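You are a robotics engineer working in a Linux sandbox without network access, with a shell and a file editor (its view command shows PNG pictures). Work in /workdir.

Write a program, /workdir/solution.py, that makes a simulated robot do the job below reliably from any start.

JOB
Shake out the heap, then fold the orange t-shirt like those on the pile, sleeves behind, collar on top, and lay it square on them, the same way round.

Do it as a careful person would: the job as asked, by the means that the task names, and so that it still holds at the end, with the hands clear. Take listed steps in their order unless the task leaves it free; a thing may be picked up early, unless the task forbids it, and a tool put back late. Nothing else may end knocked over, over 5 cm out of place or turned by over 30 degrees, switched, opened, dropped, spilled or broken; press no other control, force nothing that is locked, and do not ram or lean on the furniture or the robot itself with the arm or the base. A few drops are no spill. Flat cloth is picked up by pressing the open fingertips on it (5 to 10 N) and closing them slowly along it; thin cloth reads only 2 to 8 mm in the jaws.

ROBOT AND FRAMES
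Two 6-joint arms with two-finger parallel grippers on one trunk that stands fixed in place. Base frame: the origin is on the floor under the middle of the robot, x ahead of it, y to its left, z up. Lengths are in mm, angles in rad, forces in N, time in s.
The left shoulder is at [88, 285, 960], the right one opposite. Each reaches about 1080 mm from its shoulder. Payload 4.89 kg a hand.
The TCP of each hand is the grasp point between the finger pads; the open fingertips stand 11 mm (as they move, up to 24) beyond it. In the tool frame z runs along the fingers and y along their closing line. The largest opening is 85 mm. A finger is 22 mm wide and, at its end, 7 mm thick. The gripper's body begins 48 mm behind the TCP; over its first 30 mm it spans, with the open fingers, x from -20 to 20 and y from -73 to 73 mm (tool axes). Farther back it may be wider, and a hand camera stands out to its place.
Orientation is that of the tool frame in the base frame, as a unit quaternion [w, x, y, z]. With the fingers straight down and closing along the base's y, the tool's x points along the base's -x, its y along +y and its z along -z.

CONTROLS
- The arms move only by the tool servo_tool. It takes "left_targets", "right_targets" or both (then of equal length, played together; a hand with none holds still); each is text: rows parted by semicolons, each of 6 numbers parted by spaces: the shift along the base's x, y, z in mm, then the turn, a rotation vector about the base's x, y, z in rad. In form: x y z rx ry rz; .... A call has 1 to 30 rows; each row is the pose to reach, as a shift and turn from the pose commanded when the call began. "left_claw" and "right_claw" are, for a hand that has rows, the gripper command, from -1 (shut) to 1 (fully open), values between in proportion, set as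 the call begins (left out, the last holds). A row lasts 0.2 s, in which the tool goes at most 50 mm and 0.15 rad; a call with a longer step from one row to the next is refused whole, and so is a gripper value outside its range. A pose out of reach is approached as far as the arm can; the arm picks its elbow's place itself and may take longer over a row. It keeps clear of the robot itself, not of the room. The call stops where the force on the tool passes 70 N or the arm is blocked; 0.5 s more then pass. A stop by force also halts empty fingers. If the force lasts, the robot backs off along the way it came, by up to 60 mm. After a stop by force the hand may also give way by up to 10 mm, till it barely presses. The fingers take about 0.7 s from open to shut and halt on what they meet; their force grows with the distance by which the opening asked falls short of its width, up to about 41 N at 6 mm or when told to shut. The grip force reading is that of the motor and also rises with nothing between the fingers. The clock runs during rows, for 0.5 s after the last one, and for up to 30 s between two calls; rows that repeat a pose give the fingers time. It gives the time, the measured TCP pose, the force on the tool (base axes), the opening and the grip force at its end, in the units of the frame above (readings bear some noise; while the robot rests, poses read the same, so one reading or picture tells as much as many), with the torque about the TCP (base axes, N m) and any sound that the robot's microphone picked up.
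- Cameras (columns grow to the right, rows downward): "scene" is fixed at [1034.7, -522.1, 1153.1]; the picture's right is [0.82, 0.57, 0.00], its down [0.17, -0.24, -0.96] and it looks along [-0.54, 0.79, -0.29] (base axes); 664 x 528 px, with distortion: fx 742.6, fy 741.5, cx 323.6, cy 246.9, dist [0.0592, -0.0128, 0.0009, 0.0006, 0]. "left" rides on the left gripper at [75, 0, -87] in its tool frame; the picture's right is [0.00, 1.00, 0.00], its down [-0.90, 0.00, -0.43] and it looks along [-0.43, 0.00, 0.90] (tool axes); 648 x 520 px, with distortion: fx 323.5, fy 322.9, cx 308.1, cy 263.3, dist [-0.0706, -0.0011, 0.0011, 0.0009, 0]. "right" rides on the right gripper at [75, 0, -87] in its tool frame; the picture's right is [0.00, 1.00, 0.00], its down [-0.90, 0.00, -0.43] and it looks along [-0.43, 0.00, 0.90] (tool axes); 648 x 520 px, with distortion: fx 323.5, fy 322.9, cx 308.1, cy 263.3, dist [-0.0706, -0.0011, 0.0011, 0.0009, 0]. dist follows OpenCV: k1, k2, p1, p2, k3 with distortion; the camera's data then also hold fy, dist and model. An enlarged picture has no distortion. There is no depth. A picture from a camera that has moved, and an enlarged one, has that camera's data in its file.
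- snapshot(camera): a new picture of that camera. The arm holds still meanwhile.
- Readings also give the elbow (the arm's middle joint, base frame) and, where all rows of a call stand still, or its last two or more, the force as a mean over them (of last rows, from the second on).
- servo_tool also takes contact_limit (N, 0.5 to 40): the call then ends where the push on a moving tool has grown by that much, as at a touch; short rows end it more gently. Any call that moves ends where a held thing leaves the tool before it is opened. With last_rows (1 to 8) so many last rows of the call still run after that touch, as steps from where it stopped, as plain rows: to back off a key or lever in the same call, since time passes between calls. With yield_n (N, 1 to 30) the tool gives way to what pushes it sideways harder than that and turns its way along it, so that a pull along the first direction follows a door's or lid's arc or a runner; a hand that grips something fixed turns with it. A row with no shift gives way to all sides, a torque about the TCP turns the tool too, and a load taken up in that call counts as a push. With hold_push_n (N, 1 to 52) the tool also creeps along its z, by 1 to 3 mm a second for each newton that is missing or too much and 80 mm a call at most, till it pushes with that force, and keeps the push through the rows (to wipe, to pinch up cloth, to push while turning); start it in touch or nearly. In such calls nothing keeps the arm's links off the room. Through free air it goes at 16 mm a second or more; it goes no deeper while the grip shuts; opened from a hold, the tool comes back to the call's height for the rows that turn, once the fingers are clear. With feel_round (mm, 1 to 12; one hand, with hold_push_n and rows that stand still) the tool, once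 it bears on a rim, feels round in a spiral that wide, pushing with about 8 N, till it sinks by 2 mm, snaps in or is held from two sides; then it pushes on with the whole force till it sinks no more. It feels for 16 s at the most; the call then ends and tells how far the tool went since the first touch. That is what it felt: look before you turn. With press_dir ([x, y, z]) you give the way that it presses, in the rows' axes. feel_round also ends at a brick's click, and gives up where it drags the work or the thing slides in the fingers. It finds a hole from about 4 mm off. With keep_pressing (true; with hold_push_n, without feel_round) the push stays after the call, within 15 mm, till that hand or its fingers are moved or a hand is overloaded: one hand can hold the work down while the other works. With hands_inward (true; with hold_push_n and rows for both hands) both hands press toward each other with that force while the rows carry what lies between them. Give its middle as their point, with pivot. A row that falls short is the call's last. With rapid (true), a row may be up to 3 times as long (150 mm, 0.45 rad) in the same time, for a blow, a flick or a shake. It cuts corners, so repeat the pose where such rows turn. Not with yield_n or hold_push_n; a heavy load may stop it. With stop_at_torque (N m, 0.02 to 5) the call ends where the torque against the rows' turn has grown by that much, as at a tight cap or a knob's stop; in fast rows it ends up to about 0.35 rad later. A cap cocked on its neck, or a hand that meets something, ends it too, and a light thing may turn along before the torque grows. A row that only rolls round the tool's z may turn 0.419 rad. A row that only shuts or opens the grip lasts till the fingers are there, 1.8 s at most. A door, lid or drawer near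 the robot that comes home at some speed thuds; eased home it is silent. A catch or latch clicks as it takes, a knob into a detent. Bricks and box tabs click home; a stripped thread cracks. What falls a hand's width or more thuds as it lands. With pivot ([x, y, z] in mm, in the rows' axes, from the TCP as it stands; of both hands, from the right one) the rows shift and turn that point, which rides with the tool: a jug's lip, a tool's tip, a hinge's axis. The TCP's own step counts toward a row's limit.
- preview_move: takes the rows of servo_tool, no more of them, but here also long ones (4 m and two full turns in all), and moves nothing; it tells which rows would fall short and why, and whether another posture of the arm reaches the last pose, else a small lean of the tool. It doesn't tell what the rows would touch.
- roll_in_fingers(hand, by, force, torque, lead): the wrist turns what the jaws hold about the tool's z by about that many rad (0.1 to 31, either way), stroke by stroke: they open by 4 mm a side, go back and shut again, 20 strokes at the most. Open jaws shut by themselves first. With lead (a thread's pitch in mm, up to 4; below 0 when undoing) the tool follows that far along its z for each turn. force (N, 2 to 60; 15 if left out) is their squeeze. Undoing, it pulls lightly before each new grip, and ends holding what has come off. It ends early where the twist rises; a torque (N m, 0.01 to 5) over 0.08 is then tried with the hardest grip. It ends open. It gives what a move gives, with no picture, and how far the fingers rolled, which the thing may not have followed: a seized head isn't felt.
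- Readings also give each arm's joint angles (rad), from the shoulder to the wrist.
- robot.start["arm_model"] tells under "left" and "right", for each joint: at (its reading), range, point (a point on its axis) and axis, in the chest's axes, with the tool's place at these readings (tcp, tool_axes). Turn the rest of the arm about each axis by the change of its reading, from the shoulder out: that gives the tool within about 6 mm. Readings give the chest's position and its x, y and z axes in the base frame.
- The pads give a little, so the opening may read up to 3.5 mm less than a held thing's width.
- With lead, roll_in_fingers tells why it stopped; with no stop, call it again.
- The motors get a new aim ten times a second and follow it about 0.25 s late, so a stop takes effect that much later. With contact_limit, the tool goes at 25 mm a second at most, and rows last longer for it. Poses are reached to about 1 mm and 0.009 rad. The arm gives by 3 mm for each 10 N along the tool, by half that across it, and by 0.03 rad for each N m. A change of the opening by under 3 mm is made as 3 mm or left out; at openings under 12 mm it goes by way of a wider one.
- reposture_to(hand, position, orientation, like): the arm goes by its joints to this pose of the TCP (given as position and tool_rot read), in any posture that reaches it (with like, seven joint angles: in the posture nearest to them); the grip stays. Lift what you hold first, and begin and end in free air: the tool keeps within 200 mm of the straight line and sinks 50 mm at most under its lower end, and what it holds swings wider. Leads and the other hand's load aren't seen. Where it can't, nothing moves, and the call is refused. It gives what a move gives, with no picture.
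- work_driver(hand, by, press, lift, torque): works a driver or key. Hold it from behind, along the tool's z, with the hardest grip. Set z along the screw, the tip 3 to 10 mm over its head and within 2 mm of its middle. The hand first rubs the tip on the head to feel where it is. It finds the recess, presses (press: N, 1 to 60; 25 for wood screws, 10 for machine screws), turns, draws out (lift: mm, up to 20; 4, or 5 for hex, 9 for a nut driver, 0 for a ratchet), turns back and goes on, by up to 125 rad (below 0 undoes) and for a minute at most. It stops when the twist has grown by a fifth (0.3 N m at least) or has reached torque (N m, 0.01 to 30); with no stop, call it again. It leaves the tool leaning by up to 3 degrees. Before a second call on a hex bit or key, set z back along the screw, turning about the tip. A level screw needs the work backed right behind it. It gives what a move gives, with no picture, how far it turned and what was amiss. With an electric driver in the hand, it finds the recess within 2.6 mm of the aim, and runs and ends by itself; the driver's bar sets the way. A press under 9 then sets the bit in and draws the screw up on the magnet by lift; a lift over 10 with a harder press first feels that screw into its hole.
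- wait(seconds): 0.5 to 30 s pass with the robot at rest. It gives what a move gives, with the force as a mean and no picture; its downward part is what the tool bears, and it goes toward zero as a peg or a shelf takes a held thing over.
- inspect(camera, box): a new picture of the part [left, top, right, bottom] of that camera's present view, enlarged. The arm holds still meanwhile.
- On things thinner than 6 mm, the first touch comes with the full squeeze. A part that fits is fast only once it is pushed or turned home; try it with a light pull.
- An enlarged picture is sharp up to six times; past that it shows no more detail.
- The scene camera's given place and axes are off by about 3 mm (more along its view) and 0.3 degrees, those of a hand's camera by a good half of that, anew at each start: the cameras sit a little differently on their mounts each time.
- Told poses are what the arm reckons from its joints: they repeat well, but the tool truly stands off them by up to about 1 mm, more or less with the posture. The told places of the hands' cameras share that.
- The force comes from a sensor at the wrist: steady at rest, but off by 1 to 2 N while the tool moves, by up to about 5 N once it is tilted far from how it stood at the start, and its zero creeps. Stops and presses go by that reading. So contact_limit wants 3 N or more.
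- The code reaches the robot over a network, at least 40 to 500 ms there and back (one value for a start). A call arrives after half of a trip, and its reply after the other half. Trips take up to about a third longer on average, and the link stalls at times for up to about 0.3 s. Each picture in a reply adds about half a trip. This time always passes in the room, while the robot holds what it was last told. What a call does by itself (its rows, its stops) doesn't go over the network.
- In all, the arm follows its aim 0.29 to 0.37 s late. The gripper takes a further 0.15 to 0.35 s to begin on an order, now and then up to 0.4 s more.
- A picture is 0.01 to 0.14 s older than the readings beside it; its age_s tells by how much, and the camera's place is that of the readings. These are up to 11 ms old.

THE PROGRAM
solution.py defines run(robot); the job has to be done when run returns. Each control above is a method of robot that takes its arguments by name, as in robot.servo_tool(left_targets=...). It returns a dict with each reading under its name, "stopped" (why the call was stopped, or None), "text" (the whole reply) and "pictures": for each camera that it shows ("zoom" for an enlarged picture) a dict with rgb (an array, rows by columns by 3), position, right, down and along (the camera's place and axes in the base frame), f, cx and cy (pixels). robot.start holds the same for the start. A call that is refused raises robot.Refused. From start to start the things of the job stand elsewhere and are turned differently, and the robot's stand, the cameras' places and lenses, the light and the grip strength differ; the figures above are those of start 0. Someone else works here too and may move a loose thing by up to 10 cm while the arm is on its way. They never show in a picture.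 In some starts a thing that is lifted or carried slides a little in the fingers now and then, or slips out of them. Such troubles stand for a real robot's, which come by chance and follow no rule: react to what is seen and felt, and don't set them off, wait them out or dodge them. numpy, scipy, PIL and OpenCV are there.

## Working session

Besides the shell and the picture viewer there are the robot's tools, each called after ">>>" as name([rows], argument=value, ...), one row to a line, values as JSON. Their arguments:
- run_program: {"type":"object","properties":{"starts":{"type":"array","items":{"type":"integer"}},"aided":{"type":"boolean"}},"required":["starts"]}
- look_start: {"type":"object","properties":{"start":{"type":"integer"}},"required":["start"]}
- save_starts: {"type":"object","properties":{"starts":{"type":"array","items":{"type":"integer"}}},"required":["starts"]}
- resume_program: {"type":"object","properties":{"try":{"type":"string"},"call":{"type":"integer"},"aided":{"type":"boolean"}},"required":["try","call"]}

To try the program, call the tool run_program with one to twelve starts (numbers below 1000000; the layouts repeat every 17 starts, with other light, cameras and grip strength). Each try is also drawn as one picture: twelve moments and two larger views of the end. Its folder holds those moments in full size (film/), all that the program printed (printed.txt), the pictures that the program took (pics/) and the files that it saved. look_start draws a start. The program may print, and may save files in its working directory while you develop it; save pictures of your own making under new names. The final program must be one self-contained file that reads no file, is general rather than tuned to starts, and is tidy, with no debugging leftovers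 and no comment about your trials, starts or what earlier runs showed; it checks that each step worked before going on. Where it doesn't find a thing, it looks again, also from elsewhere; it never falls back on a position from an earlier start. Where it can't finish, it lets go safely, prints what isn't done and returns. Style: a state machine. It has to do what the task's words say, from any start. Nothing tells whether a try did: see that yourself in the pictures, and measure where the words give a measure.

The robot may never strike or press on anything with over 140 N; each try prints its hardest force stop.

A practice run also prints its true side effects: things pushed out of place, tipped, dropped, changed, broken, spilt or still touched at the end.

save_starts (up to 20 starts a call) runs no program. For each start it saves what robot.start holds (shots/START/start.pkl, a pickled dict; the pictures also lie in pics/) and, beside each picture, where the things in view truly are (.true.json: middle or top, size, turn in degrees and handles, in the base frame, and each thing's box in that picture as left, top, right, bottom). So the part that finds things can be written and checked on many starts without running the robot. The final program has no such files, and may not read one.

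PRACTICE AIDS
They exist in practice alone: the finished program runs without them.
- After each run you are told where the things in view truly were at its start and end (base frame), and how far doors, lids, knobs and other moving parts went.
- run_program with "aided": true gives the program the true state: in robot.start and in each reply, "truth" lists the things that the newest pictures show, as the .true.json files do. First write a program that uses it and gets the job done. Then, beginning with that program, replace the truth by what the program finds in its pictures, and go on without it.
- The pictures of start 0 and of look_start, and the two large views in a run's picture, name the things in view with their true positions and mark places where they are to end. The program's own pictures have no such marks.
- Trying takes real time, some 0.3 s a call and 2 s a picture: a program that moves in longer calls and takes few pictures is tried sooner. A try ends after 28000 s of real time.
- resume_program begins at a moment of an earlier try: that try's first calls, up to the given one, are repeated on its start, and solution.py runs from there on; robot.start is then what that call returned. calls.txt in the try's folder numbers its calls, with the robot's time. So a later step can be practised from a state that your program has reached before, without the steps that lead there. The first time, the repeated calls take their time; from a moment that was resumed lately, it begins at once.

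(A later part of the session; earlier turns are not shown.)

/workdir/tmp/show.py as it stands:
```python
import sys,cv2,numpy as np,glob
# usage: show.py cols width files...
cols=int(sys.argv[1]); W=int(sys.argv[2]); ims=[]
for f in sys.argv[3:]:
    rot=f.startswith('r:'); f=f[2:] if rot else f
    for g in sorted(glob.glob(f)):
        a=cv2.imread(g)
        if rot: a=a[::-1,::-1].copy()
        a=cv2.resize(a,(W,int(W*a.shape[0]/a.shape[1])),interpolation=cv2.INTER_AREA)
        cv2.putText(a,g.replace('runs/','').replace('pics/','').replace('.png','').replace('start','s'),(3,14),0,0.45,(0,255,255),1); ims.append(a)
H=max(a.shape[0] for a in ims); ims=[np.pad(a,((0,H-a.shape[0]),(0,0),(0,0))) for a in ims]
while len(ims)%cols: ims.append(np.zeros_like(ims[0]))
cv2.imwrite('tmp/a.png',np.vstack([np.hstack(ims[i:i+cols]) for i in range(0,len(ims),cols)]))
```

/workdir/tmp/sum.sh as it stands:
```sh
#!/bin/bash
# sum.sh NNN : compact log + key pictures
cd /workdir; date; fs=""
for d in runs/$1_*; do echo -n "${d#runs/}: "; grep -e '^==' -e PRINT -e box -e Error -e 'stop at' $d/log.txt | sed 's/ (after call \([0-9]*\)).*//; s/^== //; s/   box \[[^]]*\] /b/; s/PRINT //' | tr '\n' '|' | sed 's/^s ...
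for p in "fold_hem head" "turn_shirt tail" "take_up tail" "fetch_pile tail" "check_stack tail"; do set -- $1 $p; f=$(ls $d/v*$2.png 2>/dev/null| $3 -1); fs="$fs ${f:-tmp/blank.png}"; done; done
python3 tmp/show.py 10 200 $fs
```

>>> run_program(starts=[3,6,56,66,68,69,70,72,73,76,77,78])

```text
start 3: the program ran to its end; ended at 87 s after 49 calls; force stops 0; side effects: none; picture: runs/045_start3/film.png
truly, at the start (base frame, mm): orange t-shirt middle [828.0, 271.0, 762.0], its own corners (two of the hem, then the upper outer ends) [[822.0, 192.0, 731.0], [824.0, 265.0, 731.0], [933.0, 306.0, 731.0], [744.0, 228.0, 731.0]], the middle of its top edge [863.0, 351.0, 735.0], 21% lying open; folded orange t-shirt middle [552.0, 276.0, 761.0], turned 0.0 degrees; folded orange t-shirt middle [561.0, 286.0, 740.0], turned -2.0 degrees
truly, at the end (base frame, mm): orange t-shirt middle [828.0, 271.0, 762.0], its own corners (two of the hem, then the upper outer ends) [[822.0, 192.0, 731.0], [824.0, 265.0, 731.0], [933.0, 306.0, 731.0], [744.0, 228.0, 731.0]], the middle of its top edge [863.0, 351.0, 735.0], 21% lying open; folded orange t-shirt middle [559.0, 271.0, 761.0], turned 0.0 degrees; folded orange t-shirt middle [567.0, 287.0, 740.0], turned -3.0 degrees

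start 6: the program ran to its end; ended at 91 s after 48 calls; force stops 0; side effects: none; picture: runs/045_start6/film.png
truly, at the start (base frame, mm): orange t-shirt middle [834.0, 276.0, 762.0], its own corners (two of the hem, then the upper outer ends) [[848.0, 198.0, 731.0], [832.0, 269.0, 731.0], [927.0, 336.0, 731.0], [764.0, 213.0, 731.0]], the middle of its top edge [848.0, 362.0, 735.0], 21% lying open; folded orange t-shirt middle [527.0, 359.0, 761.0], turned 10.0 degrees; folded orange t-shirt middle [527.0, 373.0, 740.0], turned 7.0 degrees
truly, at the end (base frame, mm): orange t-shirt middle [834.0, 276.0, 762.0], its own corners (two of the hem, then the upper outer ends) [[848.0, 198.0, 731.0], [832.0, 269.0, 731.0], [927.0, 336.0, 731.0], [764.0, 213.0, 731.0]], the middle of its top edge [848.0, 362.0, 735.0], 21% lying open; folded orange t-shirt middle [531.0, 364.0, 761.0], turned 9.0 degrees; folded orange t-shirt middle [531.0, 377.0, 740.0], turned 7.0 degrees

start 56: the program ran to its end; ended at 391 s after 145 calls; force stops 0; side effects: none; picture: runs/045_start56/film.png
truly, at the start (base frame, mm): orange t-shirt middle [792.0, 167.0, 762.0], its own corners (two of the hem, then the upper outer ends) [[713.0, 172.0, 731.0], [786.0, 171.0, 731.0], [829.0, 63.0, 731.0], [747.0, 250.0, 731.0]], the middle of its top edge [873.0, 134.0, 735.0], 21% lying open
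truly, at the end (base frame, mm): orange t-shirt middle [853.0, 430.0, 785.0], its own corners (two of the hem, then the upper outer ends) [[948.0, 499.0, 779.0], [949.0, 378.0, 777.0], [884.0, 463.0, 781.0], [877.0, 411.0, 778.0]], the middle of its top edge [968.0, 441.0, 773.0], 28% lying open; folded orange t-shirt middle [867.0, 428.0, 761.0], turned -86.0 degrees; folded orange t-shirt middle [880.0, 423.0, 740.0], turned -88.0 degrees

start 66: the program ran to its end; ended at 371 s after 132 calls; force stops 0; side effects: none; picture: runs/045_start66/film.png
truly, at the start (base frame, mm): orange t-shirt middle [824.0, 155.0, 762.0], its own corners (two of the hem, then the upper outer ends) [[748.0, 133.0, 731.0], [817.0, 157.0, 731.0], [894.0, 69.0, 731.0], [753.0, 218.0, 731.0]], the middle of its top edge [911.0, 151.0, 735.0], 20% lying open
truly, at the end (base frame, mm): orange t-shirt middle [840.0, 515.0, 784.0], its own corners (two of the hem, then the upper outer ends) [[914.0, 609.0, 778.0], [970.0, 469.0, 775.0], [853.0, 526.0, 782.0], [880.0, 497.0, 783.0]], the middle of its top edge [953.0, 541.0, 773.0], 29% lying open; folded orange t-shirt middle [851.0, 516.0, 761.0], turned -76.0 degrees; folded orange t-shirt middle [864.0, 517.0, 740.0], turned -79.0 degrees

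start 68: the program ran to its end; ended at 307 s after 132 calls; force stops 0; side effects: none; picture: runs/045_start68/film.png
truly, at the start (base frame, mm): orange t-shirt middle [836.0, 146.0, 762.0], its own corners (two of the hem, then the upper outer ends) [[758.0, 130.0, 731.0], [829.0, 148.0, 731.0], [898.0, 55.0, 731.0], [771.0, 214.0, 731.0]], the middle of its top edge [922.0, 134.0, 735.0], 20% lying open; folded orange t-shirt middle [872.0, 374.0, 761.0], turned -88.0 degrees; folded orange t-shirt middle [883.0, 368.0, 740.0], turned -91.0 degrees
truly, at the end (base frame, mm): orange t-shirt middle [864.0, 376.0, 784.0], its own corners (two of the hem, then the upper outer ends) [[965.0, 418.0, 777.0], [966.0, 313.0, 779.0], [867.0, 402.0, 782.0], [899.0, 342.0, 787.0]], the middle of its top edge [974.0, 381.0, 773.0], 28% lying open; folded orange t-shirt middle [877.0, 375.0, 761.0], turned -88.0 degrees; folded orange t-shirt middle [888.0, 368.0, 740.0], turned -91.0 degrees

start 69: the program ran to its end; ended at 436 s after 164 calls; force stops 0; side effects: none; picture: runs/045_start69/film.png
truly, at the start (base frame, mm): orange t-shirt middle [843.0, 281.0, 762.0], its own corners (two of the hem, then the upper outer ends) [[769.0, 310.0, 731.0], [838.0, 287.0, 731.0], [847.0, 171.0, 731.0], [825.0, 374.0, 731.0]], the middle of its top edge [909.0, 225.0, 735.0], 20% lying open; folded orange t-shirt middle [843.0, 563.0, 761.0], turned -90.0 degrees; folded orange t-shirt middle [853.0, 554.0, 740.0], turned -92.0 degrees
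truly, at the end (base frame, mm): orange t-shirt middle [835.0, 568.0, 785.0], its own corners (two of the hem, then the upper outer ends) [[934.0, 615.0, 780.0], [937.0, 516.0, 776.0], [857.0, 587.0, 783.0], [869.0, 556.0, 779.0]], the middle of its top edge [948.0, 554.0, 773.0], 27% lying open; folded orange t-shirt middle [847.0, 569.0, 761.0], turned -90.0 degrees; folded orange t-shirt middle [858.0, 560.0, 740.0], turned -92.0 degrees

start 70: the program ran to its end; ended at 311 s after 131 calls; force stops 0; side effects: none; picture: runs/045_start70/film.png
truly, at the start (base frame, mm): orange t-shirt middle [774.0, 120.0, 762.0], its own corners (two of the hem, then the upper outer ends) [[696.0, 136.0, 731.0], [769.0, 125.0, 731.0], [797.0, 12.0, 731.0], [740.0, 209.0, 731.0]], the middle of its top edge [850.0, 77.0, 735.0], 21% lying open; folded orange t-shirt middle [807.0, 433.0, 761.0], turned -72.0 degrees; folded orange t-shirt middle [821.0, 433.0, 740.0], turned -75.0 degrees
truly, at the end (base frame, mm): orange t-shirt middle [795.0, 433.0, 785.0], its own corners (two of the hem, then the upper outer ends) [[865.0, 511.0, 776.0], [912.0, 411.0, 778.0], [796.0, 464.0, 783.0], [837.0, 409.0, 784.0]], the middle of its top edge [903.0, 470.0, 773.0], 28% lying open; folded orange t-shirt middle [812.0, 434.0, 761.0], turned -72.0 degrees; folded orange t-shirt middle [825.0, 434.0, 740.0], turned -75.0 degrees

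start 72: the program ran to its end; ended at 340 s after 131 calls; force stops 0; side effects: none; picture: runs/045_start72/film.png
truly, at the start (base frame, mm): orange t-shirt middle [825.0, 194.0, 762.0], its own corners (two of the hem, then the upper outer ends) [[748.0, 212.0, 731.0], [820.0, 199.0, 731.0], [846.0, 86.0, 731.0], [794.0, 283.0, 731.0]], the middle of its top edge [900.0, 149.0, 735.0], 21% lying open; folded orange t-shirt middle [898.0, 483.0, 761.0], turned -65.0 degrees
truly, at the end (base frame, mm): orange t-shirt middle [889.0, 478.0, 784.0], its own corners (two of the hem, then the upper outer ends) [[949.0, 578.0, 776.0], [1008.0, 460.0, 776.0], [903.0, 519.0, 788.0], [905.0, 456.0, 776.0]], the middle of its top edge [994.0, 533.0, 773.0], 29% lying open; folded orange t-shirt middle [895.0, 480.0, 761.0], turned -64.0 degrees; folded orange t-shirt middle [907.0, 475.0, 740.0], turned -67.0 degrees

start 73: the program ran to its end; ended at 330 s after 132 calls; force stops 0; side effects: none; picture: runs/045_start73/film.png
truly, at the start (base frame, mm): orange t-shirt middle [792.0, 167.0, 762.0], its own corners (two of the hem, then the upper outer ends) [[713.0, 172.0, 731.0], [786.0, 171.0, 731.0], [829.0, 63.0, 731.0], [747.0, 250.0, 731.0]], the middle of its top edge [873.0, 134.0, 735.0], 21% lying open; folded orange t-shirt middle [861.0, 427.0, 761.0], turned -86.0 degrees; folded orange t-shirt middle [875.0, 422.0, 740.0], turned -88.0 degrees
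truly, at the end (base frame, mm): orange t-shirt middle [850.0, 428.0, 784.0], its own corners (two of the hem, then the upper outer ends) [[935.0, 497.0, 778.0], [970.0, 363.0, 779.0], [861.0, 440.0, 790.0], [854.0, 415.0, 777.0]], the middle of its top edge [961.0, 436.0, 773.0], 28% lying open; folded orange t-shirt middle [859.0, 424.0, 761.0], turned -86.0 degrees; folded orange t-shirt middle [883.0, 444.0, 740.0], turned -89.0 degrees

start 76: the program ran to its end; ended at 366 s after 143 calls; force stops 0; side effects: none; picture: runs/045_start76/film.png
truly, at the start (base frame, mm): orange t-shirt middle [796.0, 36.0, 762.0], its own corners (two of the hem, then the upper outer ends) [[717.0, 45.0, 731.0], [790.0, 40.0, 731.0], [827.0, -70.0, 731.0], [755.0, 121.0, 731.0]], the middle of its top edge [874.0, -2.0, 735.0], 20% lying open; folded orange t-shirt middle [889.0, 365.0, 761.0], turned -80.0 degrees; folded orange t-shirt middle [902.0, 366.0, 740.0], turned -83.0 degrees
truly, at the end (base frame, mm): orange t-shirt middle [878.0, 367.0, 785.0], its own corners (two of the hem, then the upper outer ends) [[949.0, 429.0, 782.0], [987.0, 333.0, 777.0], [887.0, 395.0, 782.0], [914.0, 338.0, 779.0]], the middle of its top edge [994.0, 370.0, 773.0], 29% lying open; folded orange t-shirt middle [884.0, 367.0, 761.0], turned -81.0 degrees; folded orange t-shirt middle [898.0, 367.0, 740.0], turned -83.0 degrees

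start 77: the program ran to its end; ended at 419 s after 164 calls; force stops 0; side effects: none; picture: runs/045_start77/film.png
truly, at the start (base frame, mm): orange t-shirt middle [863.0, 207.0, 762.0], its own corners (two of the hem, then the upper outer ends) [[789.0, 235.0, 731.0], [859.0, 213.0, 731.0], [869.0, 97.0, 731.0], [844.0, 300.0, 731.0]], the middle of its top edge [931.0, 153.0, 735.0], 21% lying open; folded orange t-shirt middle [788.0, 544.0, 761.0], turned -87.0 degrees
truly, at the end (base frame, mm): orange t-shirt middle [766.0, 547.0, 784.0], its own corners (two of the hem, then the upper outer ends) [[862.0, 599.0, 779.0], [879.0, 490.0, 781.0], [782.0, 566.0, 780.0], [799.0, 499.0, 780.0]], the middle of its top edge [875.0, 552.0, 773.0], 27% lying open; folded orange t-shirt middle [801.0, 546.0, 761.0], turned -90.0 degrees; folded orange t-shirt middle [811.0, 539.0, 740.0], turned -92.0 degrees

start 78: the program ran to its end; ended at 384 s after 143 calls; force stops 0; side effects: none; picture: runs/045_start78/film.png
truly, at the start (base frame, mm): orange t-shirt middle [834.0, 241.0, 762.0], its own corners (two of the hem, then the upper outer ends) [[755.0, 241.0, 731.0], [828.0, 245.0, 731.0], [879.0, 140.0, 731.0], [784.0, 321.0, 731.0]], the middle of its top edge [917.0, 214.0, 735.0], 20% lying open
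truly, at the end (base frame, mm): orange t-shirt middle [895.0, 562.0, 784.0], its own corners (two of the hem, then the upper outer ends) [[999.0, 573.0, 777.0], [971.0, 468.0, 778.0], [897.0, 583.0, 782.0], [916.0, 504.0, 780.0]], the middle of its top edge [997.0, 524.0, 773.0], 27% lying open; folded orange t-shirt middle [907.0, 554.0, 761.0], turned -110.0 degrees; folded orange t-shirt middle [913.0, 546.0, 740.0], turned -112.0 degrees
```

```bash
cd /workdir; tmp/sum.sh 045; cut -c1-140 runs/045_start3/log.txt
```

```text
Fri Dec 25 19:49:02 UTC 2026
045_start3: b[218, 178] a90.3 out4|b[221, 180] a90.4 out4|b[219, 179] a89.7 out4|b[226, 178] a90.0 out3|b[226, 178] a90.1 out2|t86
045_start56: b[220, 179] a4.3 out3|PSDJ|S|PSDJ|S|fold_side|fold_side|fold_hem|collar 413 [[409.0, 91.0], [407.0, -83.0]]|turn_shirt|b[218, 184] a-0.5 out1|turn_shirt|b[218, 182] a-178.5 out2|fetch_pile|b[221, 179] a4.6 out3|fetch_pile|b[221, 179] a4.8 out3|take_up|b[218, 182] a-178.3 out2|stack|check_stack|b[223, 194] a4.6 out7|print at -40 -2|return_stack|check_stack|b[227, 193] a4.8 out6|print at -40 1|Done: the shirt lies folded on the pile.|t391
045_start6: b[219, 179] a99.9 out3|b[220, 179] a99.9 out3|b[221, 179] a99.5 out4|b[220, 179] a99.6 out4|b[219, 178] a99.7 out4|t90
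045_start66: b[217, 177] a14.6 out3|PSDJ|PSDJ|S|fold_side|fold_side|fold_hem|collar 411 [[396.0, 94.0], [401.0, -82.0]]|turn_shirt|b[221, 177] a1.1 out2|turn_shirt|b[222, 175] a171.2 out3|fetch_pile|b[218, 177] a14.6 out4|fetch_pile|b[218, 176] a14.8 out4|take_up|b[221, 175] a171.2 out2|stack|check_stack|b[221, 194] a13.9 out8|print at -47 -3|return_stack|check_stack|b[225, 192] a13.2 out10|print at -47 -2|Done: the shirt lies folded on the pile.|t371
045_start68: b[220, 179] a2.0 out3|PSDJ|PSDJ|S|fold_side|fold_side|fold_hem|collar 409 [[402.0, 96.0], [408.0, -73.0]]|turn_shirt|b[214, 178] a-4.8 out3|turn_shirt|b[214, 179] a-177.6 out2|fetch_pile|b[220, 180] a2.1 out3|fetch_pile|b[220, 179] a1.9 out3|take_up|b[213, 179] a-177.6 out2|stack|check_stack|b[220, 193] a0.1 out6|print at -40 8|return_stack|check_stack|b[222, 191] a0.4 out4|print at -42 9|Done: the shirt lies folded on the pile.|t307
045_start69: b[221, 179] a0.4 out4|PSDJ|PSDJ|S|PSDJ|S|fold_side|fold_side|fold_hem|collar 409 [[398.0, 106.0], [404.0, -67.0]]|turn_shirt|b[216, 173] a1.3 out4|turn_shirt|b[213, 171] a171.9 out6|fetch_pile|b[222, 180] a0.3 out4|fetch_pile|b[222, 180] a0.7 out3|take_up|b[213, 172] a171.8 out5|stack|check_stack|b[224, 190] a-1.5 out6|print at -39 -2|return_stack|check_stack|b[228, 187] a-1.6 out5|print at -39 0|Done: the shirt lies folded on the pile.|t436
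045_start70: b[220, 179] a18.1 out3|PSDJ|PSDJ|S|fold_side|fold_side|fold_hem|collar 413 [[409.0, 85.0], [411.0, -89.0]]|turn_shirt|b[216, 178] a-2.6 out2|turn_shirt|b[217, 177] a-178.3 out2|fetch_pile|b[220, 179] a18.2 out3|fetch_pile|b[221, 178] a17.9 out3|take_up|b[217, 177] a-178.3 out3|stack|check_stack|b[219, 190] a19.3 out6|print at -44 8|return_stack|check_stack|b[223, 187] a18.6 out6|print at -45 8|Done: the shirt lies folded on the pile.|t311
045_start72: b[222, 180] a25.5 out4|PSDJ|PSDJ|S|fold_side|fold_side|fold_hem|collar 413 [[408.0, 91.0], [401.0, -85.0]]|turn_shirt|b[213, 178] a0.2 out4|turn_shirt|b[215, 175] a173.0 out4|fetch_pile|b[222, 179] a25.4 out3|fetch_pile|b[222, 180] a25.7 out3|take_up|b[215, 175] a173.1 out5|stack|check_stack|b[226, 191] a25.7 out11|print at -41 4|return_stack|check_stack|b[230, 191] a24.4 out10|print at -42 4|Done: the shirt lies folded on the pile.|t340
045_start73: b[219, 177] a4.5 out3|PSDJ|PSDJ|S|fold_side|fold_side|fold_hem|collar 413 [[402.0, 99.0], [413.0, -72.0]]|turn_shirt|b[220, 182] a4.6 out1|turn_shirt|b[219, 177] a169.6 out3|fetch_pile|b[219, 177] a4.4 out3|fetch_pile|b[230, 189] a4.4 out2|take_up|b[220, 177] a169.5 out3|stack|check_stack|b[222, 192] a5.6 out7|print at -43 7|return_stack|check_stack|b[223, 189] a4.4 out8|print at -44 6|Done: the shirt lies folded on the pile.|t330
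045_start76: b[219, 178] a9.9 out4|PSDJ|PSDJ|S|S|fold_side|fold_side|fold_hem|collar 414 [[406.0, 108.0], [417.0, -67.0]]|turn_shirt|b[218, 180] a-1.6 out2|turn_shirt|b[218, 182] a-174.9 out3|fetch_pile|b[219, 178] a9.7 out4|fetch_pile|b[219, 178] a9.5 out3|take_up|b[217, 183] a-174.9 out2|stack|check_stack|b[226, 197] a10.9 out7|print at -43 -3|return_stack|check_stack|b[229, 194] a10.9 out7|print at -42 -3|Done: the shirt lies folded on the pile.|t366
045_start77: b[220, 177] a2.8 out4|PSDJ|PSDJ|S|PSDJ|S|fold_side|fold_side|fold_hem|collar 411 [[403.0, 81.0], [400.0, -91.0]]|turn_shirt|b[222, 177] a-1.0 out3|turn_shirt|b[220, 176] a-176.3 out3|fetch_pile|b[220, 177] a2.8 out4|fetch_pile|b[219, 178] a2.9 out2|take_up|b[220, 176] a-176.4 out3|stack|check_stack|b[228, 188] a3.0 out8|print at -54 13|return_stack|check_stack|b[229, 184] a2.3 out7|print at -60 14|Done: the shirt lies folded on the pile.|t419
045_start78: b[218, 176] a-18.5 out4|PSDJ|PSDJ|S|S|fold_side|fold_side|fold_hem|collar 411 [[400.0, 78.0], [406.0, -99.0]]|turn_shirt|b[214, 175] a-3.7 out4|turn_shirt|b[216, 176] a-173.7 out4|fetch_pile|b[219, 176] a-18.5 out4|fetch_pile|b[219, 176] a-18.5 out4|take_up|b[216, 176] a-173.6 out4|stack|check_stack|b[216, 188] a-19.3 out6|print at -44 11|return_stack|check_stack|b[216, 186] a-20.1 out6|print at -44 11|Done: the shirt lies folded on the pile.|t383
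1 r1 t2  L[640, 380, 1200] y-0.00 l0.13 F[0, 0, 0] w85.3 R[640, -20, 1200] y-0.00 l0.13 F[0, 0, 0] w85.3
4 r5 t5  L[599, 380, 1200] y0.00 l0.35 F[0, 0, 1] w85.3 R[600, -20, 1200] y0.00 l0.35 F[0, 0, 0] w85.3
7 r10 t7  L[600, 380, 1200] y0.00 l0.75 F[-1, 1, 1] w85.3 R[600, -19, 1200] y-0.00 l0.54 F[0, 0, 0] w85.3
11 r15 t11  L[640, 380, 1200] y-0.00 l0.13 F[0, 0, 0] w85.3 R[639, -20, 1200] y0.00 l0.13 F[1, 0, 0] w85.3
   fit m0.73 c0.93 o0 a90 [556, 390]
   fit m0.85 c0.99 o48 a90 [555, 391]
14 r19 t14  L[600, 380, 1200] y0.00 l0.35 F[1, 0, 0] w85.3 R[600, -20, 1200] y0.00 l0.35 F[0, 0, 1] w85.3
   fit m0.73 c0.93 o0 a90 [556, 390]
   fit m0.85 c0.99 o48 a90 [555, 391]
   fit m0.84 c0.99 o16 a90 [552, 390]
   fit m0.87 c0.99 o0 a89 [556, 389]
bench [336. 346.] 574.0
17 r25 t19  L[556, 223, 1066] y-1.57 l0.28 F[1, 0, -1] w85.3 R[479, -115, 950] y0.17 l0.00 F[1, 0, 1] w85.3
   fit m0.90 c0.98 o0 a90 [554, 390]
   box [553, 277] [218, 178] a90.3 out4
19 r29 t24  L[553, 277, 808] y0.01 l0.00 F[0, 0, 0] w85.3
20 r32 t26 (left hand): the force on the tool changed by as much as was as L[553, 277, 782] y0.01 l0.00 F[0, 0, 0] w85.3
21 r36 t30  L[552, 229, 1066] y-1.57 l0.27 F[0, 0, -1] w85.3 R[479, -115, 950] y0.17 l0.00 F[0, 0, 0] w85.3
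   fit m0.90 c0.98 o0 a89 [555, 390]
   box [554, 277] [221, 180] a90.4 out4
23 r41 t34  L[554, 277, 814] y0.00 l0.00 F[0, 0, 1] w85.3
24 r44 t36 (left hand): the force on the tool changed by as much as was as L[554, 277, 782] y0.00 l0.00 F[0, 0, -1] w85.3
25 r46 t38  L[554, 277, 777] y0.00 l0.00 F[-2, 0, 9] w85.5
26 r48 t39  L[554, 277, 776] y0.00 l0.00 F[-3, 0, 12] w85.5
27 r62 t44  L[439, 662, 776] y0.00 l0.01 F[2, -7, 14] w86.3
28 r64 t46  L[438, 663, 841] y0.00 l0.00 F[0, 0, 0] w85.3
30 r69 t50  L[440, 606, 1065] y-1.57 l0.27 F[0, -1, -1] w85.3 R[479, -115, 950] y0.17 l0.00 F[0, 0, 0] w85.3
   fit m0.90 c0.98 o0 a89 [441, 770]
   box [440, 657] [219, 179] a89.7 out4
32 r73 t54  L[439, 612, 815] y-0.00 l0.00 F[0, 0, 0] w85.3
33 r76 t57 (left hand): the force on the tool changed by as much as was as L[439, 612, 782] y-0.00 l0.00 F[0, 0, 0] w85.3
34 r78 t58  L[439, 612, 778] y-0.00 l0.00 F[-2, 0, 7] w85.3
35 r81 t60  L[439, 612, 776] y-0.00 l0.00 F[-2, -1, 13] w85.5
36 r88 t64  L[507, 258, 775] y-0.00 l0.02 F[0, 6, 14] w86.3
37 r90 t65 (left hand): the held thing left the tool; the commanded pose i L[506, 256, 838] y-0.00 l0.00 F[0, 0, 0] w85.3
39 r96 t70  L[505, 261, 1065] y-1.57 l0.27 F[0, 0, -1] w85.3 R[480, -114, 950] y0.17 l0.00 F[0, 0, 0] w85.3
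   fit m0.87 c0.98 o16 a89 [508, 422]
   box [507, 311] [226, 178] a90.0 out3
41 r101 t74  L[507, 312, 814] y0.00 l0.00 F[0, 0, 0] w85.3
42 r104 t76 (left hand): the force on the tool changed by as much as was as L[507, 311, 782] y0.00 l0.00 F[0, 0, -1] w85.3
43 r106 t78  L[507, 311, 777] y0.00 l0.00 F[-2, 0, 8] w85.5
44 r109 t79  L[507, 311, 776] y0.00 l0.00 F[-3, 0, 12] w85.5
45 r113 t81  L[562, 274, 776] y0.00 l0.00 F[-6, 4, 15] w85.5
46 r114 t82  L[562, 272, 841] y0.00 l0.00 F[0, 0, -1] w85.3
48 r118 t86  L[554, 229, 1065] y-1.58 l0.27 F[0, 0, -2] w85.3 R[480, -115, 950] y0.17 l0.00 F[0, 0, 0] w85.3
   fit m0.88 c0.98 o0 a89 [562, 387]
   box [561, 275] [226, 178] a90.1 out2
```

View /workdir/tmp/a.png

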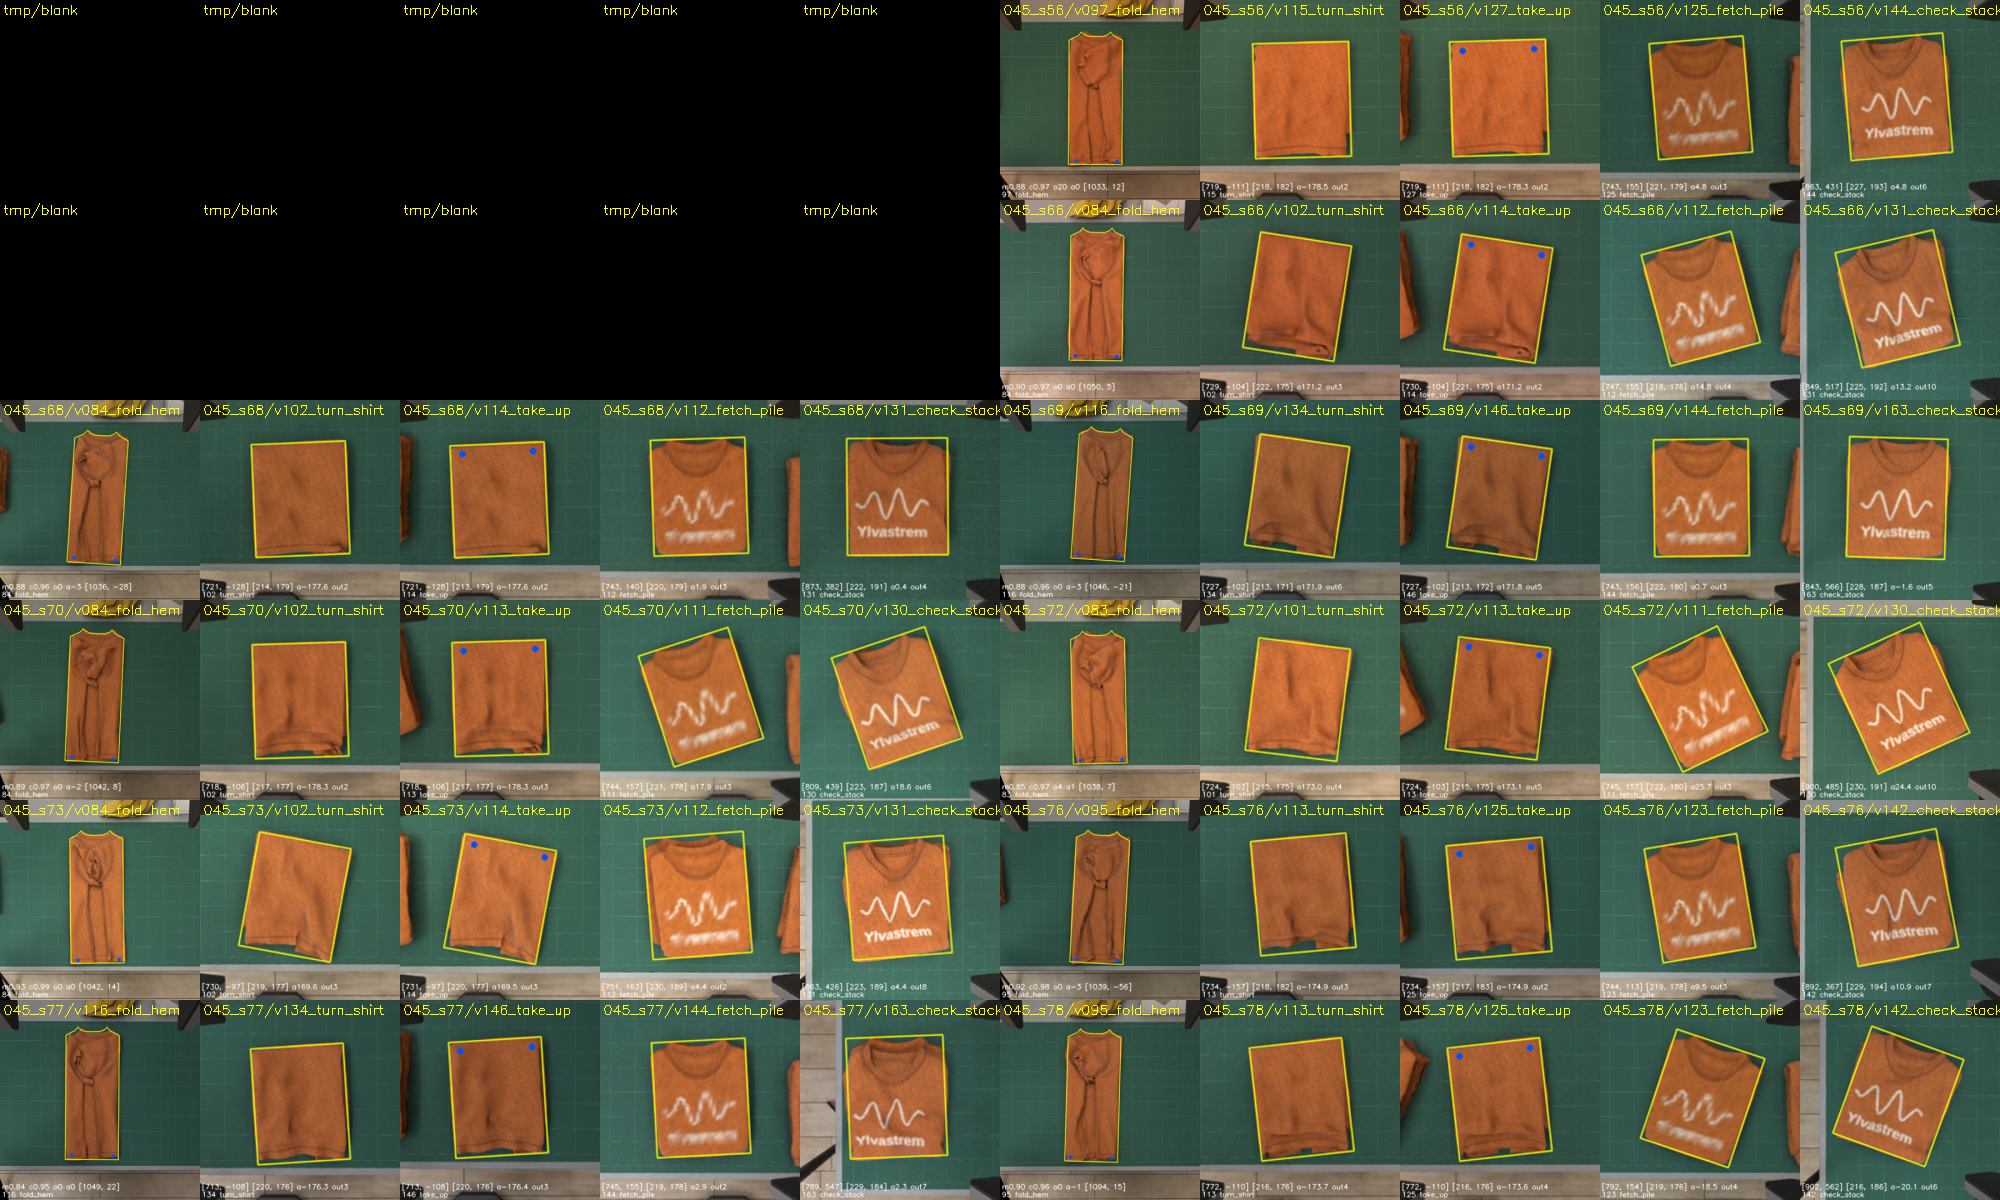

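```bash
cd /workdir; ls; ls runs | tail -15; wc -l src/*; cat tmp/mk.sh; cat src/a_geometry.py src/b_vision.py
```

```text
dev
keep
pics
runs
shots
solution.py
src
start0
tmp
042_start68
043_start68
044_start68
045_start3
045_start56
045_start6
045_start66
045_start68
045_start69
045_start70
045_start72
045_start73
045_start76
045_start77
045_start78
  115 src/a_geometry.py
  203 src/b_vision.py
  210 src/c_arms.py
  621 src/d_job.py
   92 src/hook.py
 1241 total
#!/bin/bash
# mk.sh 'python settings' | mk.sh final
cd /workdir; cat src/a_geometry.py src/b_vision.py src/c_arms.py src/d_job.py > solution.py
if [ "$1" != final ]; then cat src/hook.py >> solution.py; [ -n "$2" ] && cat $2 >> solution.py; echo "$1" >> solution.py; else sed -i '/#DEV$/d' solution.py; fi
python3 -c "import solution"
"""Shake out a heaped t-shirt, fold it like those on the pile and lay it on them.

The shirt is shaken and drawn out by two opposite corners, then laid face down by its
sleeves. Both sides are folded onto its back and the hem over them. The pile is slid within
reach of both hands, the folded shirt is turned over onto it, and the stack is slid back.
Class Job holds the states; each one looks first, acts, and names the state that follows.

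Lengths are in mm and angles in rad, in the robot's base frame.
"""
import math
from collections import Counter

import cv2
import numpy as np
from scipy.ndimage import gaussian_filter1d
from scipy.spatial import cKDTree
from scipy.spatial.transform import Rotation

HANDS = ("left", "right")
OTHER = {"left": "right", "right": "left"}
SIDE = {"left": 1, "right": -1}


class Trouble(Exception):
    """A step did not work; the job goes on from what is seen and felt next."""


class Missed(Trouble):
    """A step failed before it changed anything, so it can simply be done again."""


class GiveUp(Exception):
    """The job cannot be finished."""


# ---------------------------------------------------------------- plane geometry

def norm(v):
    return float(np.linalg.norm(v))


def unit(v):
    return np.asarray(v, float) / max(norm(v), 1e-9)


def wrap(a):
    return (a + np.pi) % (2 * np.pi) - np.pi


def heading(a):
    return np.array([math.cos(a), math.sin(a)])


def angle_of(v):
    return math.atan2(v[1], v[0])


def perp(v):
    return np.array([-v[1], v[0]])


def turning(a):
    return np.column_stack([heading(a), perp(heading(a))])


def distances(points, point):
    return np.linalg.norm(points - point, axis=1)


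def resample(polygon, step=5.0, smooth=1.2):
    """Evenly spaced points round a polygon, and their outward normals."""
    p = np.array(polygon, float)
    if cv2.contourArea(p.astype(np.float32), oriented=True) < 0:
        p = p[::-1]
    p = np.vstack([p, p[:1]])
    run = np.r_[0, np.cumsum(np.linalg.norm(np.diff(p, axis=0), axis=1))]
    at = np.linspace(0, run[-1], int(run[-1] / step), endpoint=False)
    points = np.c_[np.interp(at, run, p[:, 0]), np.interp(at, run, p[:, 1])]
    along = gaussian_filter1d(points, smooth, axis=0, order=1, mode="wrap")
    along /= np.maximum(np.linalg.norm(along, axis=1, keepdims=True), 1e-9)
    return points, np.c_[along[:, 1], -along[:, 0]]


def centroid(polygon):
    m = cv2.moments(polygon.astype(np.float32))
    return np.array([m["m10"], m["m01"]]) / m["m00"]


def depth_in(polygon, point):
    """How far a point lies inside a polygon; negative outside."""
    return cv2.pointPolygonTest(polygon.astype(np.float32), (float(point[0]), float(point[1])), True)


def inside(polygon, point, depth):
    """The place nearest to a point that lies at least so deep in a polygon."""
    near = point + np.stack(np.meshgrid(*[np.arange(-24.0, 25.0, 2.0)] * 2), -1).reshape(-1, 2)
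    return min(near, key=lambda p: norm(p - point) + 5 * max(depth - depth_in(polygon, p), 0))


class Frame:
    """Axes on the table: the first points ahead, the second to the left of it."""

    def __init__(self, origin, angle):
        self.origin = np.array(origin, float)
        self.angle = float(wrap(angle))
        self.ahead = heading(angle)
        self.left = perp(self.ahead)

    def xy(self, own):
        return np.asarray(own, float) @ turning(self.angle).T + self.origin

    def own(self, xy):
        return (np.asarray(xy, float) - self.origin) @ turning(self.angle)


# ---------------------------------------------------------------- pictures

CELL = 2.0
GRID_CORNER = np.array([200.0, -750.0])
GRID_SIZE = (540, 850)


def to_cells(xy):
    return ((np.asarray(xy, float) - GRID_CORNER) / CELL)[..., ::-1]


def to_xy(cells):
    return np.asarray(cells, float)[..., ::-1] * CELL + GRID_CORNER


def disk(radius):
    n = 2 * round(radius / CELL) + 1
    return cv2.getStructuringElement(cv2.MORPH_ELLIPSE, (n, n))


def filled(polygon, grow=0):
    """Mask of a polygon on the grid, grown or (below 0) shrunk."""
    mask = np.zeros(GRID_SIZE, np.uint8)
    cv2.fillPoly(mask, [np.round(to_cells(polygon) * 8).astype(np.int32)], 1, shift=3)
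    return (cv2.dilate if grow > 0 else cv2.erode)(mask, disk(abs(grow))) > 0


def outlines(mask, least=4000):
    """Outlines of the patches of a mask, the largest first."""
    found, _ = cv2.findContours(mask.astype(np.uint8), cv2.RETR_EXTERNAL, cv2.CHAIN_APPROX_NONE)
    found = sorted(found, key=cv2.contourArea, reverse=True)
    return [to_xy(c[:, 0]) for c in found if cv2.contourArea(c) * CELL ** 2 > least]


def project(picture, points):
    """Pixel columns and rows of points in the base frame."""
    axes = np.array([picture["right"], picture["down"], picture["along"]], float)
    q = (points - np.array(picture["position"], float)) @ axes.T
    x, y = (q[..., i] / np.maximum(q[..., 2], 1e-3) for i in (0, 1))
    k1, k2, p1, p2, k3 = picture.get("dist", np.zeros(5))
    r2 = np.minimum(x * x + y * y, 3.0)
    k = 1 + r2 * (k1 + r2 * (k2 + r2 * k3))
    u = x * k + 2 * p1 * x * y + p2 * (r2 + 2 * x * x)
    v = y * k + p1 * (r2 + 2 * y * y) + 2 * p2 * x * y
    return u * picture["f"] + picture["cx"], v * picture.get("fy", picture["f"]) + picture["cy"]


class Plan:
    """A picture redrawn on the level plane at a height, with masks of what it shows."""

    def __init__(self, picture, height):
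        x, y = (GRID_CORNER[i] + CELL * np.arange(GRID_SIZE[i]) for i in (0, 1))
        grid = np.stack(np.meshgrid(x, y, [height], indexing="ij"), -1)[:, :, 0]
        u, v = (a.astype(np.float32) for a in project(picture, grid))
        rows, columns = picture["rgb"].shape[:2]
        self.seen = (u > 0) & (u < columns - 1) & (v > 0) & (v < rows - 1)
        self.rgb = cv2.remap(picture["rgb"], u, v, cv2.INTER_LINEAR)
        r, g, b = cv2.split(cv2.GaussianBlur(self.rgb, (3, 3), 0).astype(np.float32) + 4)
        green = (g > 1.25 * r) & (g > 0.95 * b) & (g > 25)
        self.mat = cv2.morphologyEx(green.astype(np.uint8), cv2.MORPH_OPEN, disk(6)) > 0
        orange = (r > 1.6 * g) & (g > 1.12 * b) & (r > 45)
        orange = cv2.morphologyEx(orange.astype(np.uint8), cv2.MORPH_OPEN, disk(2))
        orange |= cv2.dilate(orange, disk(4)) & (r > 1.3 * g)
        self.cloth = cv2.morphologyEx(orange, cv2.MORPH_CLOSE, disk(4)) > 0

    def outline_at(self, point, without=None):
        """The outline of the cloth at or nearest to a point, or None."""
        cloth = self.cloth if without is None else self.cloth & ~without
        return max(outlines(cloth), key=lambda o: depth_in(o, point), default=None)

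    def printed(self, polygon):
        """The places within a polygon that show the pale print."""
        inside = filled(polygon, -8) & self.seen
        if not inside.any():
            return np.zeros((0, 2))
        _, saturation, value = cv2.split(cv2.cvtColor(self.rgb, cv2.COLOR_RGB2HSV))
        pale = (saturation < 0.6 * np.median(saturation[inside])) & (value >= np.median(value[inside]))
        return to_xy(np.argwhere(inside & pale)[:, ::-1])

    def shows_print(self, polygon):
        return len(self.printed(polygon)) * CELL ** 2 > 700


# ---------------------------------------------------------------- the shirt's shape

# Half the cut of the shirt, from the neck to the hem. Ahead is toward the collar.
CUT = np.array([(-15, 0), (-14, 25), (-8, 40), (0, 48), (-12, 58), (-47, 128),
                (-110, 240), (-196, 195), (-187, 156), (-437, 157)], float)
SHOULDER_LINE, HEM_CORNER = CUT[4:7], CUT[9]
SHIRT_LENGTH = -HEM_CORNER[0]


def on_shoulder_line(across):
    return np.array([np.interp(abs(across), SHOULDER_LINE[:, 1], SHOULDER_LINE[:, 0]), across])


class Pattern:
    """The shirt's outline, flat or folded. folds: side (1, -1) -> half width on that side."""

    def __init__(self, folds=(), length=SHIRT_LENGTH):
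        def half(side):
            if side not in folds:
                return CUT * [1, side]
            return np.vstack([CUT[:5], on_shoulder_line(folds[side]), (-length, folds[side])]) * [1, side]
        self.polygon = np.vstack([half(1), half(-1)[:0:-1]])
        self.points, self.normals = resample(self.polygon)


class Fit(Frame):
    """A pattern drawn onto a seen outline from a first guess, and how well the two agree."""

    def __init__(self, pattern, outline, guess):
        super().__init__(guess.origin, guess.angle)
        self.pattern, self.outline = pattern, outline
        points, normals = resample(outline)
        tree = cKDTree(np.c_[pattern.points, 25 * pattern.normals])
        for gate in (25, 18, 12, 10, 8, 8):
            p, n = self.own(points), normals @ turning(self.angle)
            nearest = tree.query(np.c_[p, 25 * n])[1]
            q, m = pattern.points[nearest], pattern.normals[nearest]
            good = (distances(p, q) < gate) & (np.sum(n * m, axis=1) > 0.8)
            if good.sum() < 8:
                break
            p, q, m = p[good], q[good], m[good]
            middle = q.mean(axis=0)
            arm = (q - middle) / 100
            rows = np.c_[m, arm[:, 0] * m[:, 1] - arm[:, 1] * m[:, 0]]
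            step = np.linalg.solve(rows.T @ rows + 0.5 * np.eye(3), rows.T @ np.sum((p - q) * m, axis=1))
            angle = self.angle + step[2] / 100
            super().__init__(self.xy(middle + step[:2]) - turning(angle) @ middle, angle)
        self.polygon = self.xy(pattern.polygon)
        drawn = np.c_[self.xy(pattern.points), 15 * pattern.normals @ turning(self.angle).T]
        self.gaps = cKDTree(np.c_[points, 15 * normals]).query(drawn)[0]
        seen, shape = filled(outline), filled(self.polygon)
        self.match = float(np.mean(np.exp(-(self.gaps / 12) ** 2)))
        self.cover = np.sum(seen & shape) / max(shape.sum(), 1)
        self.outside = np.sum(seen & ~filled(self.polygon, 8)) * CELL ** 2

    def agrees_at(self, own, radius=45):
        """The share of the pattern's edge near a point that the outline follows."""
        return float(np.mean(self.gaps[distances(self.pattern.points, own) < radius] < 14))

    def hem_corner(self, side):
        """Where the seen hem and side seam would meet, in the pattern's axes."""
        along, across = (self.own(self.outline) * [1, side] - HEM_CORNER).T
        hem = along[(np.abs(along) < 30) & (np.abs(across + 55) < 25)]
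        seam = across[(np.abs(across) < 30) & (np.abs(along - 55) < 25)]
        return (HEM_CORNER + [np.median(edge) if len(edge) else 0 for edge in (hem, seam)]) * [1, side]

    def sleeve_share(self, side):
        """The cloth seen beyond a side seam, as a share of a whole sleeve."""
        beyond = filled(self.xy(np.array([(0, 170), (0, 300), (-260, 300), (-260, 170)]) * [1, side]))
        return np.sum(beyond & filled(self.outline)) / max(np.sum(beyond & filled(self.polygon)), 1)

    def edge_near(self, own, inset):
        """The point just inside the outline nearest to a point of the pattern, and the normal there."""
        points, normals = resample(self.outline, 4.0, 3.5)
        i = np.argmin(distances(points, self.xy(own)))
        return points[i] - inset * normals[i], normals[i]


def find_pattern(pattern, outline):
    """The best fit of a pattern to an outline that may show only a part of it."""
    points, normals = (a[::2] for a in resample(outline))
    seen, own = (np.arctan2(n[:, 1], n[:, 0]) for n in (normals, pattern.normals))
    middle, own_middle = points.mean(axis=0), pattern.points.mean(axis=0)
    guesses = []
    for angle in np.arange(0, 2 * np.pi, np.pi / 30):
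        i, j = np.nonzero(np.abs(wrap(seen[:, None] - own[None] - angle)) < 0.25)
        shifts = points[i] - (pattern.points[j] - own_middle) @ turning(angle).T - middle
        votes = np.histogram2d(*shifts.T, bins=60, range=[[-240, 240]] * 2)[0]
        votes = cv2.GaussianBlur(votes, (0, 0), 0.9)
        shift = np.array(np.unravel_index(votes.argmax(), votes.shape)) * 8 - 236
        guesses.append((votes.max(), Frame(middle + shift - turning(angle) @ own_middle, angle)))
    guesses.sort(key=lambda guess: -guess[0])
    fits = [Fit(pattern, outline, guess) for _, guess in guesses[:20]]
    return max(fits, key=lambda fit: fit.match + fit.cover - fit.outside / 90000)


class Box(Frame):
    """The rectangle of a folded shirt, from its outline. Ahead is toward the collar."""

    def __init__(self, outline, angle):
        points, normals = resample(outline, 3.0, 3.0)
        for gate in (0.45, 0.25, 0.2):
            off = wrap(4 * (np.arctan2(normals[:, 1], normals[:, 0]) - angle)) / 4
            angle += np.sum(off[np.abs(off) < gate]) / max(np.sum(np.abs(off) < gate), 1)
        p, n = points @ turning(angle), normals @ turning(angle)
        edges = p[n[:, 0] < -0.85, 0], p[n[:, 1] < -0.85, 1], p[n[:, 1] > 0.85, 1]
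        if min(map(len, edges)) < 10:
            raise Trouble("the folded shirt has no straight edges")
        bottom, right, left = map(np.median, edges)
        low, high = np.array([bottom, right]), np.array([p[:, 0].max(), left])
        super().__init__(turning(angle) @ (low + high) / 2, angle)
        self.size = high - low
        self.length, self.width = self.size
        self.sticks_out = float(np.max(np.abs(self.own(points)) - self.size / 2))

    @property
    def polygon(self):
        return self.xy(np.array([(1, 1), (1, -1), (-1, -1), (-1, 1)]) * self.size / 2)
```

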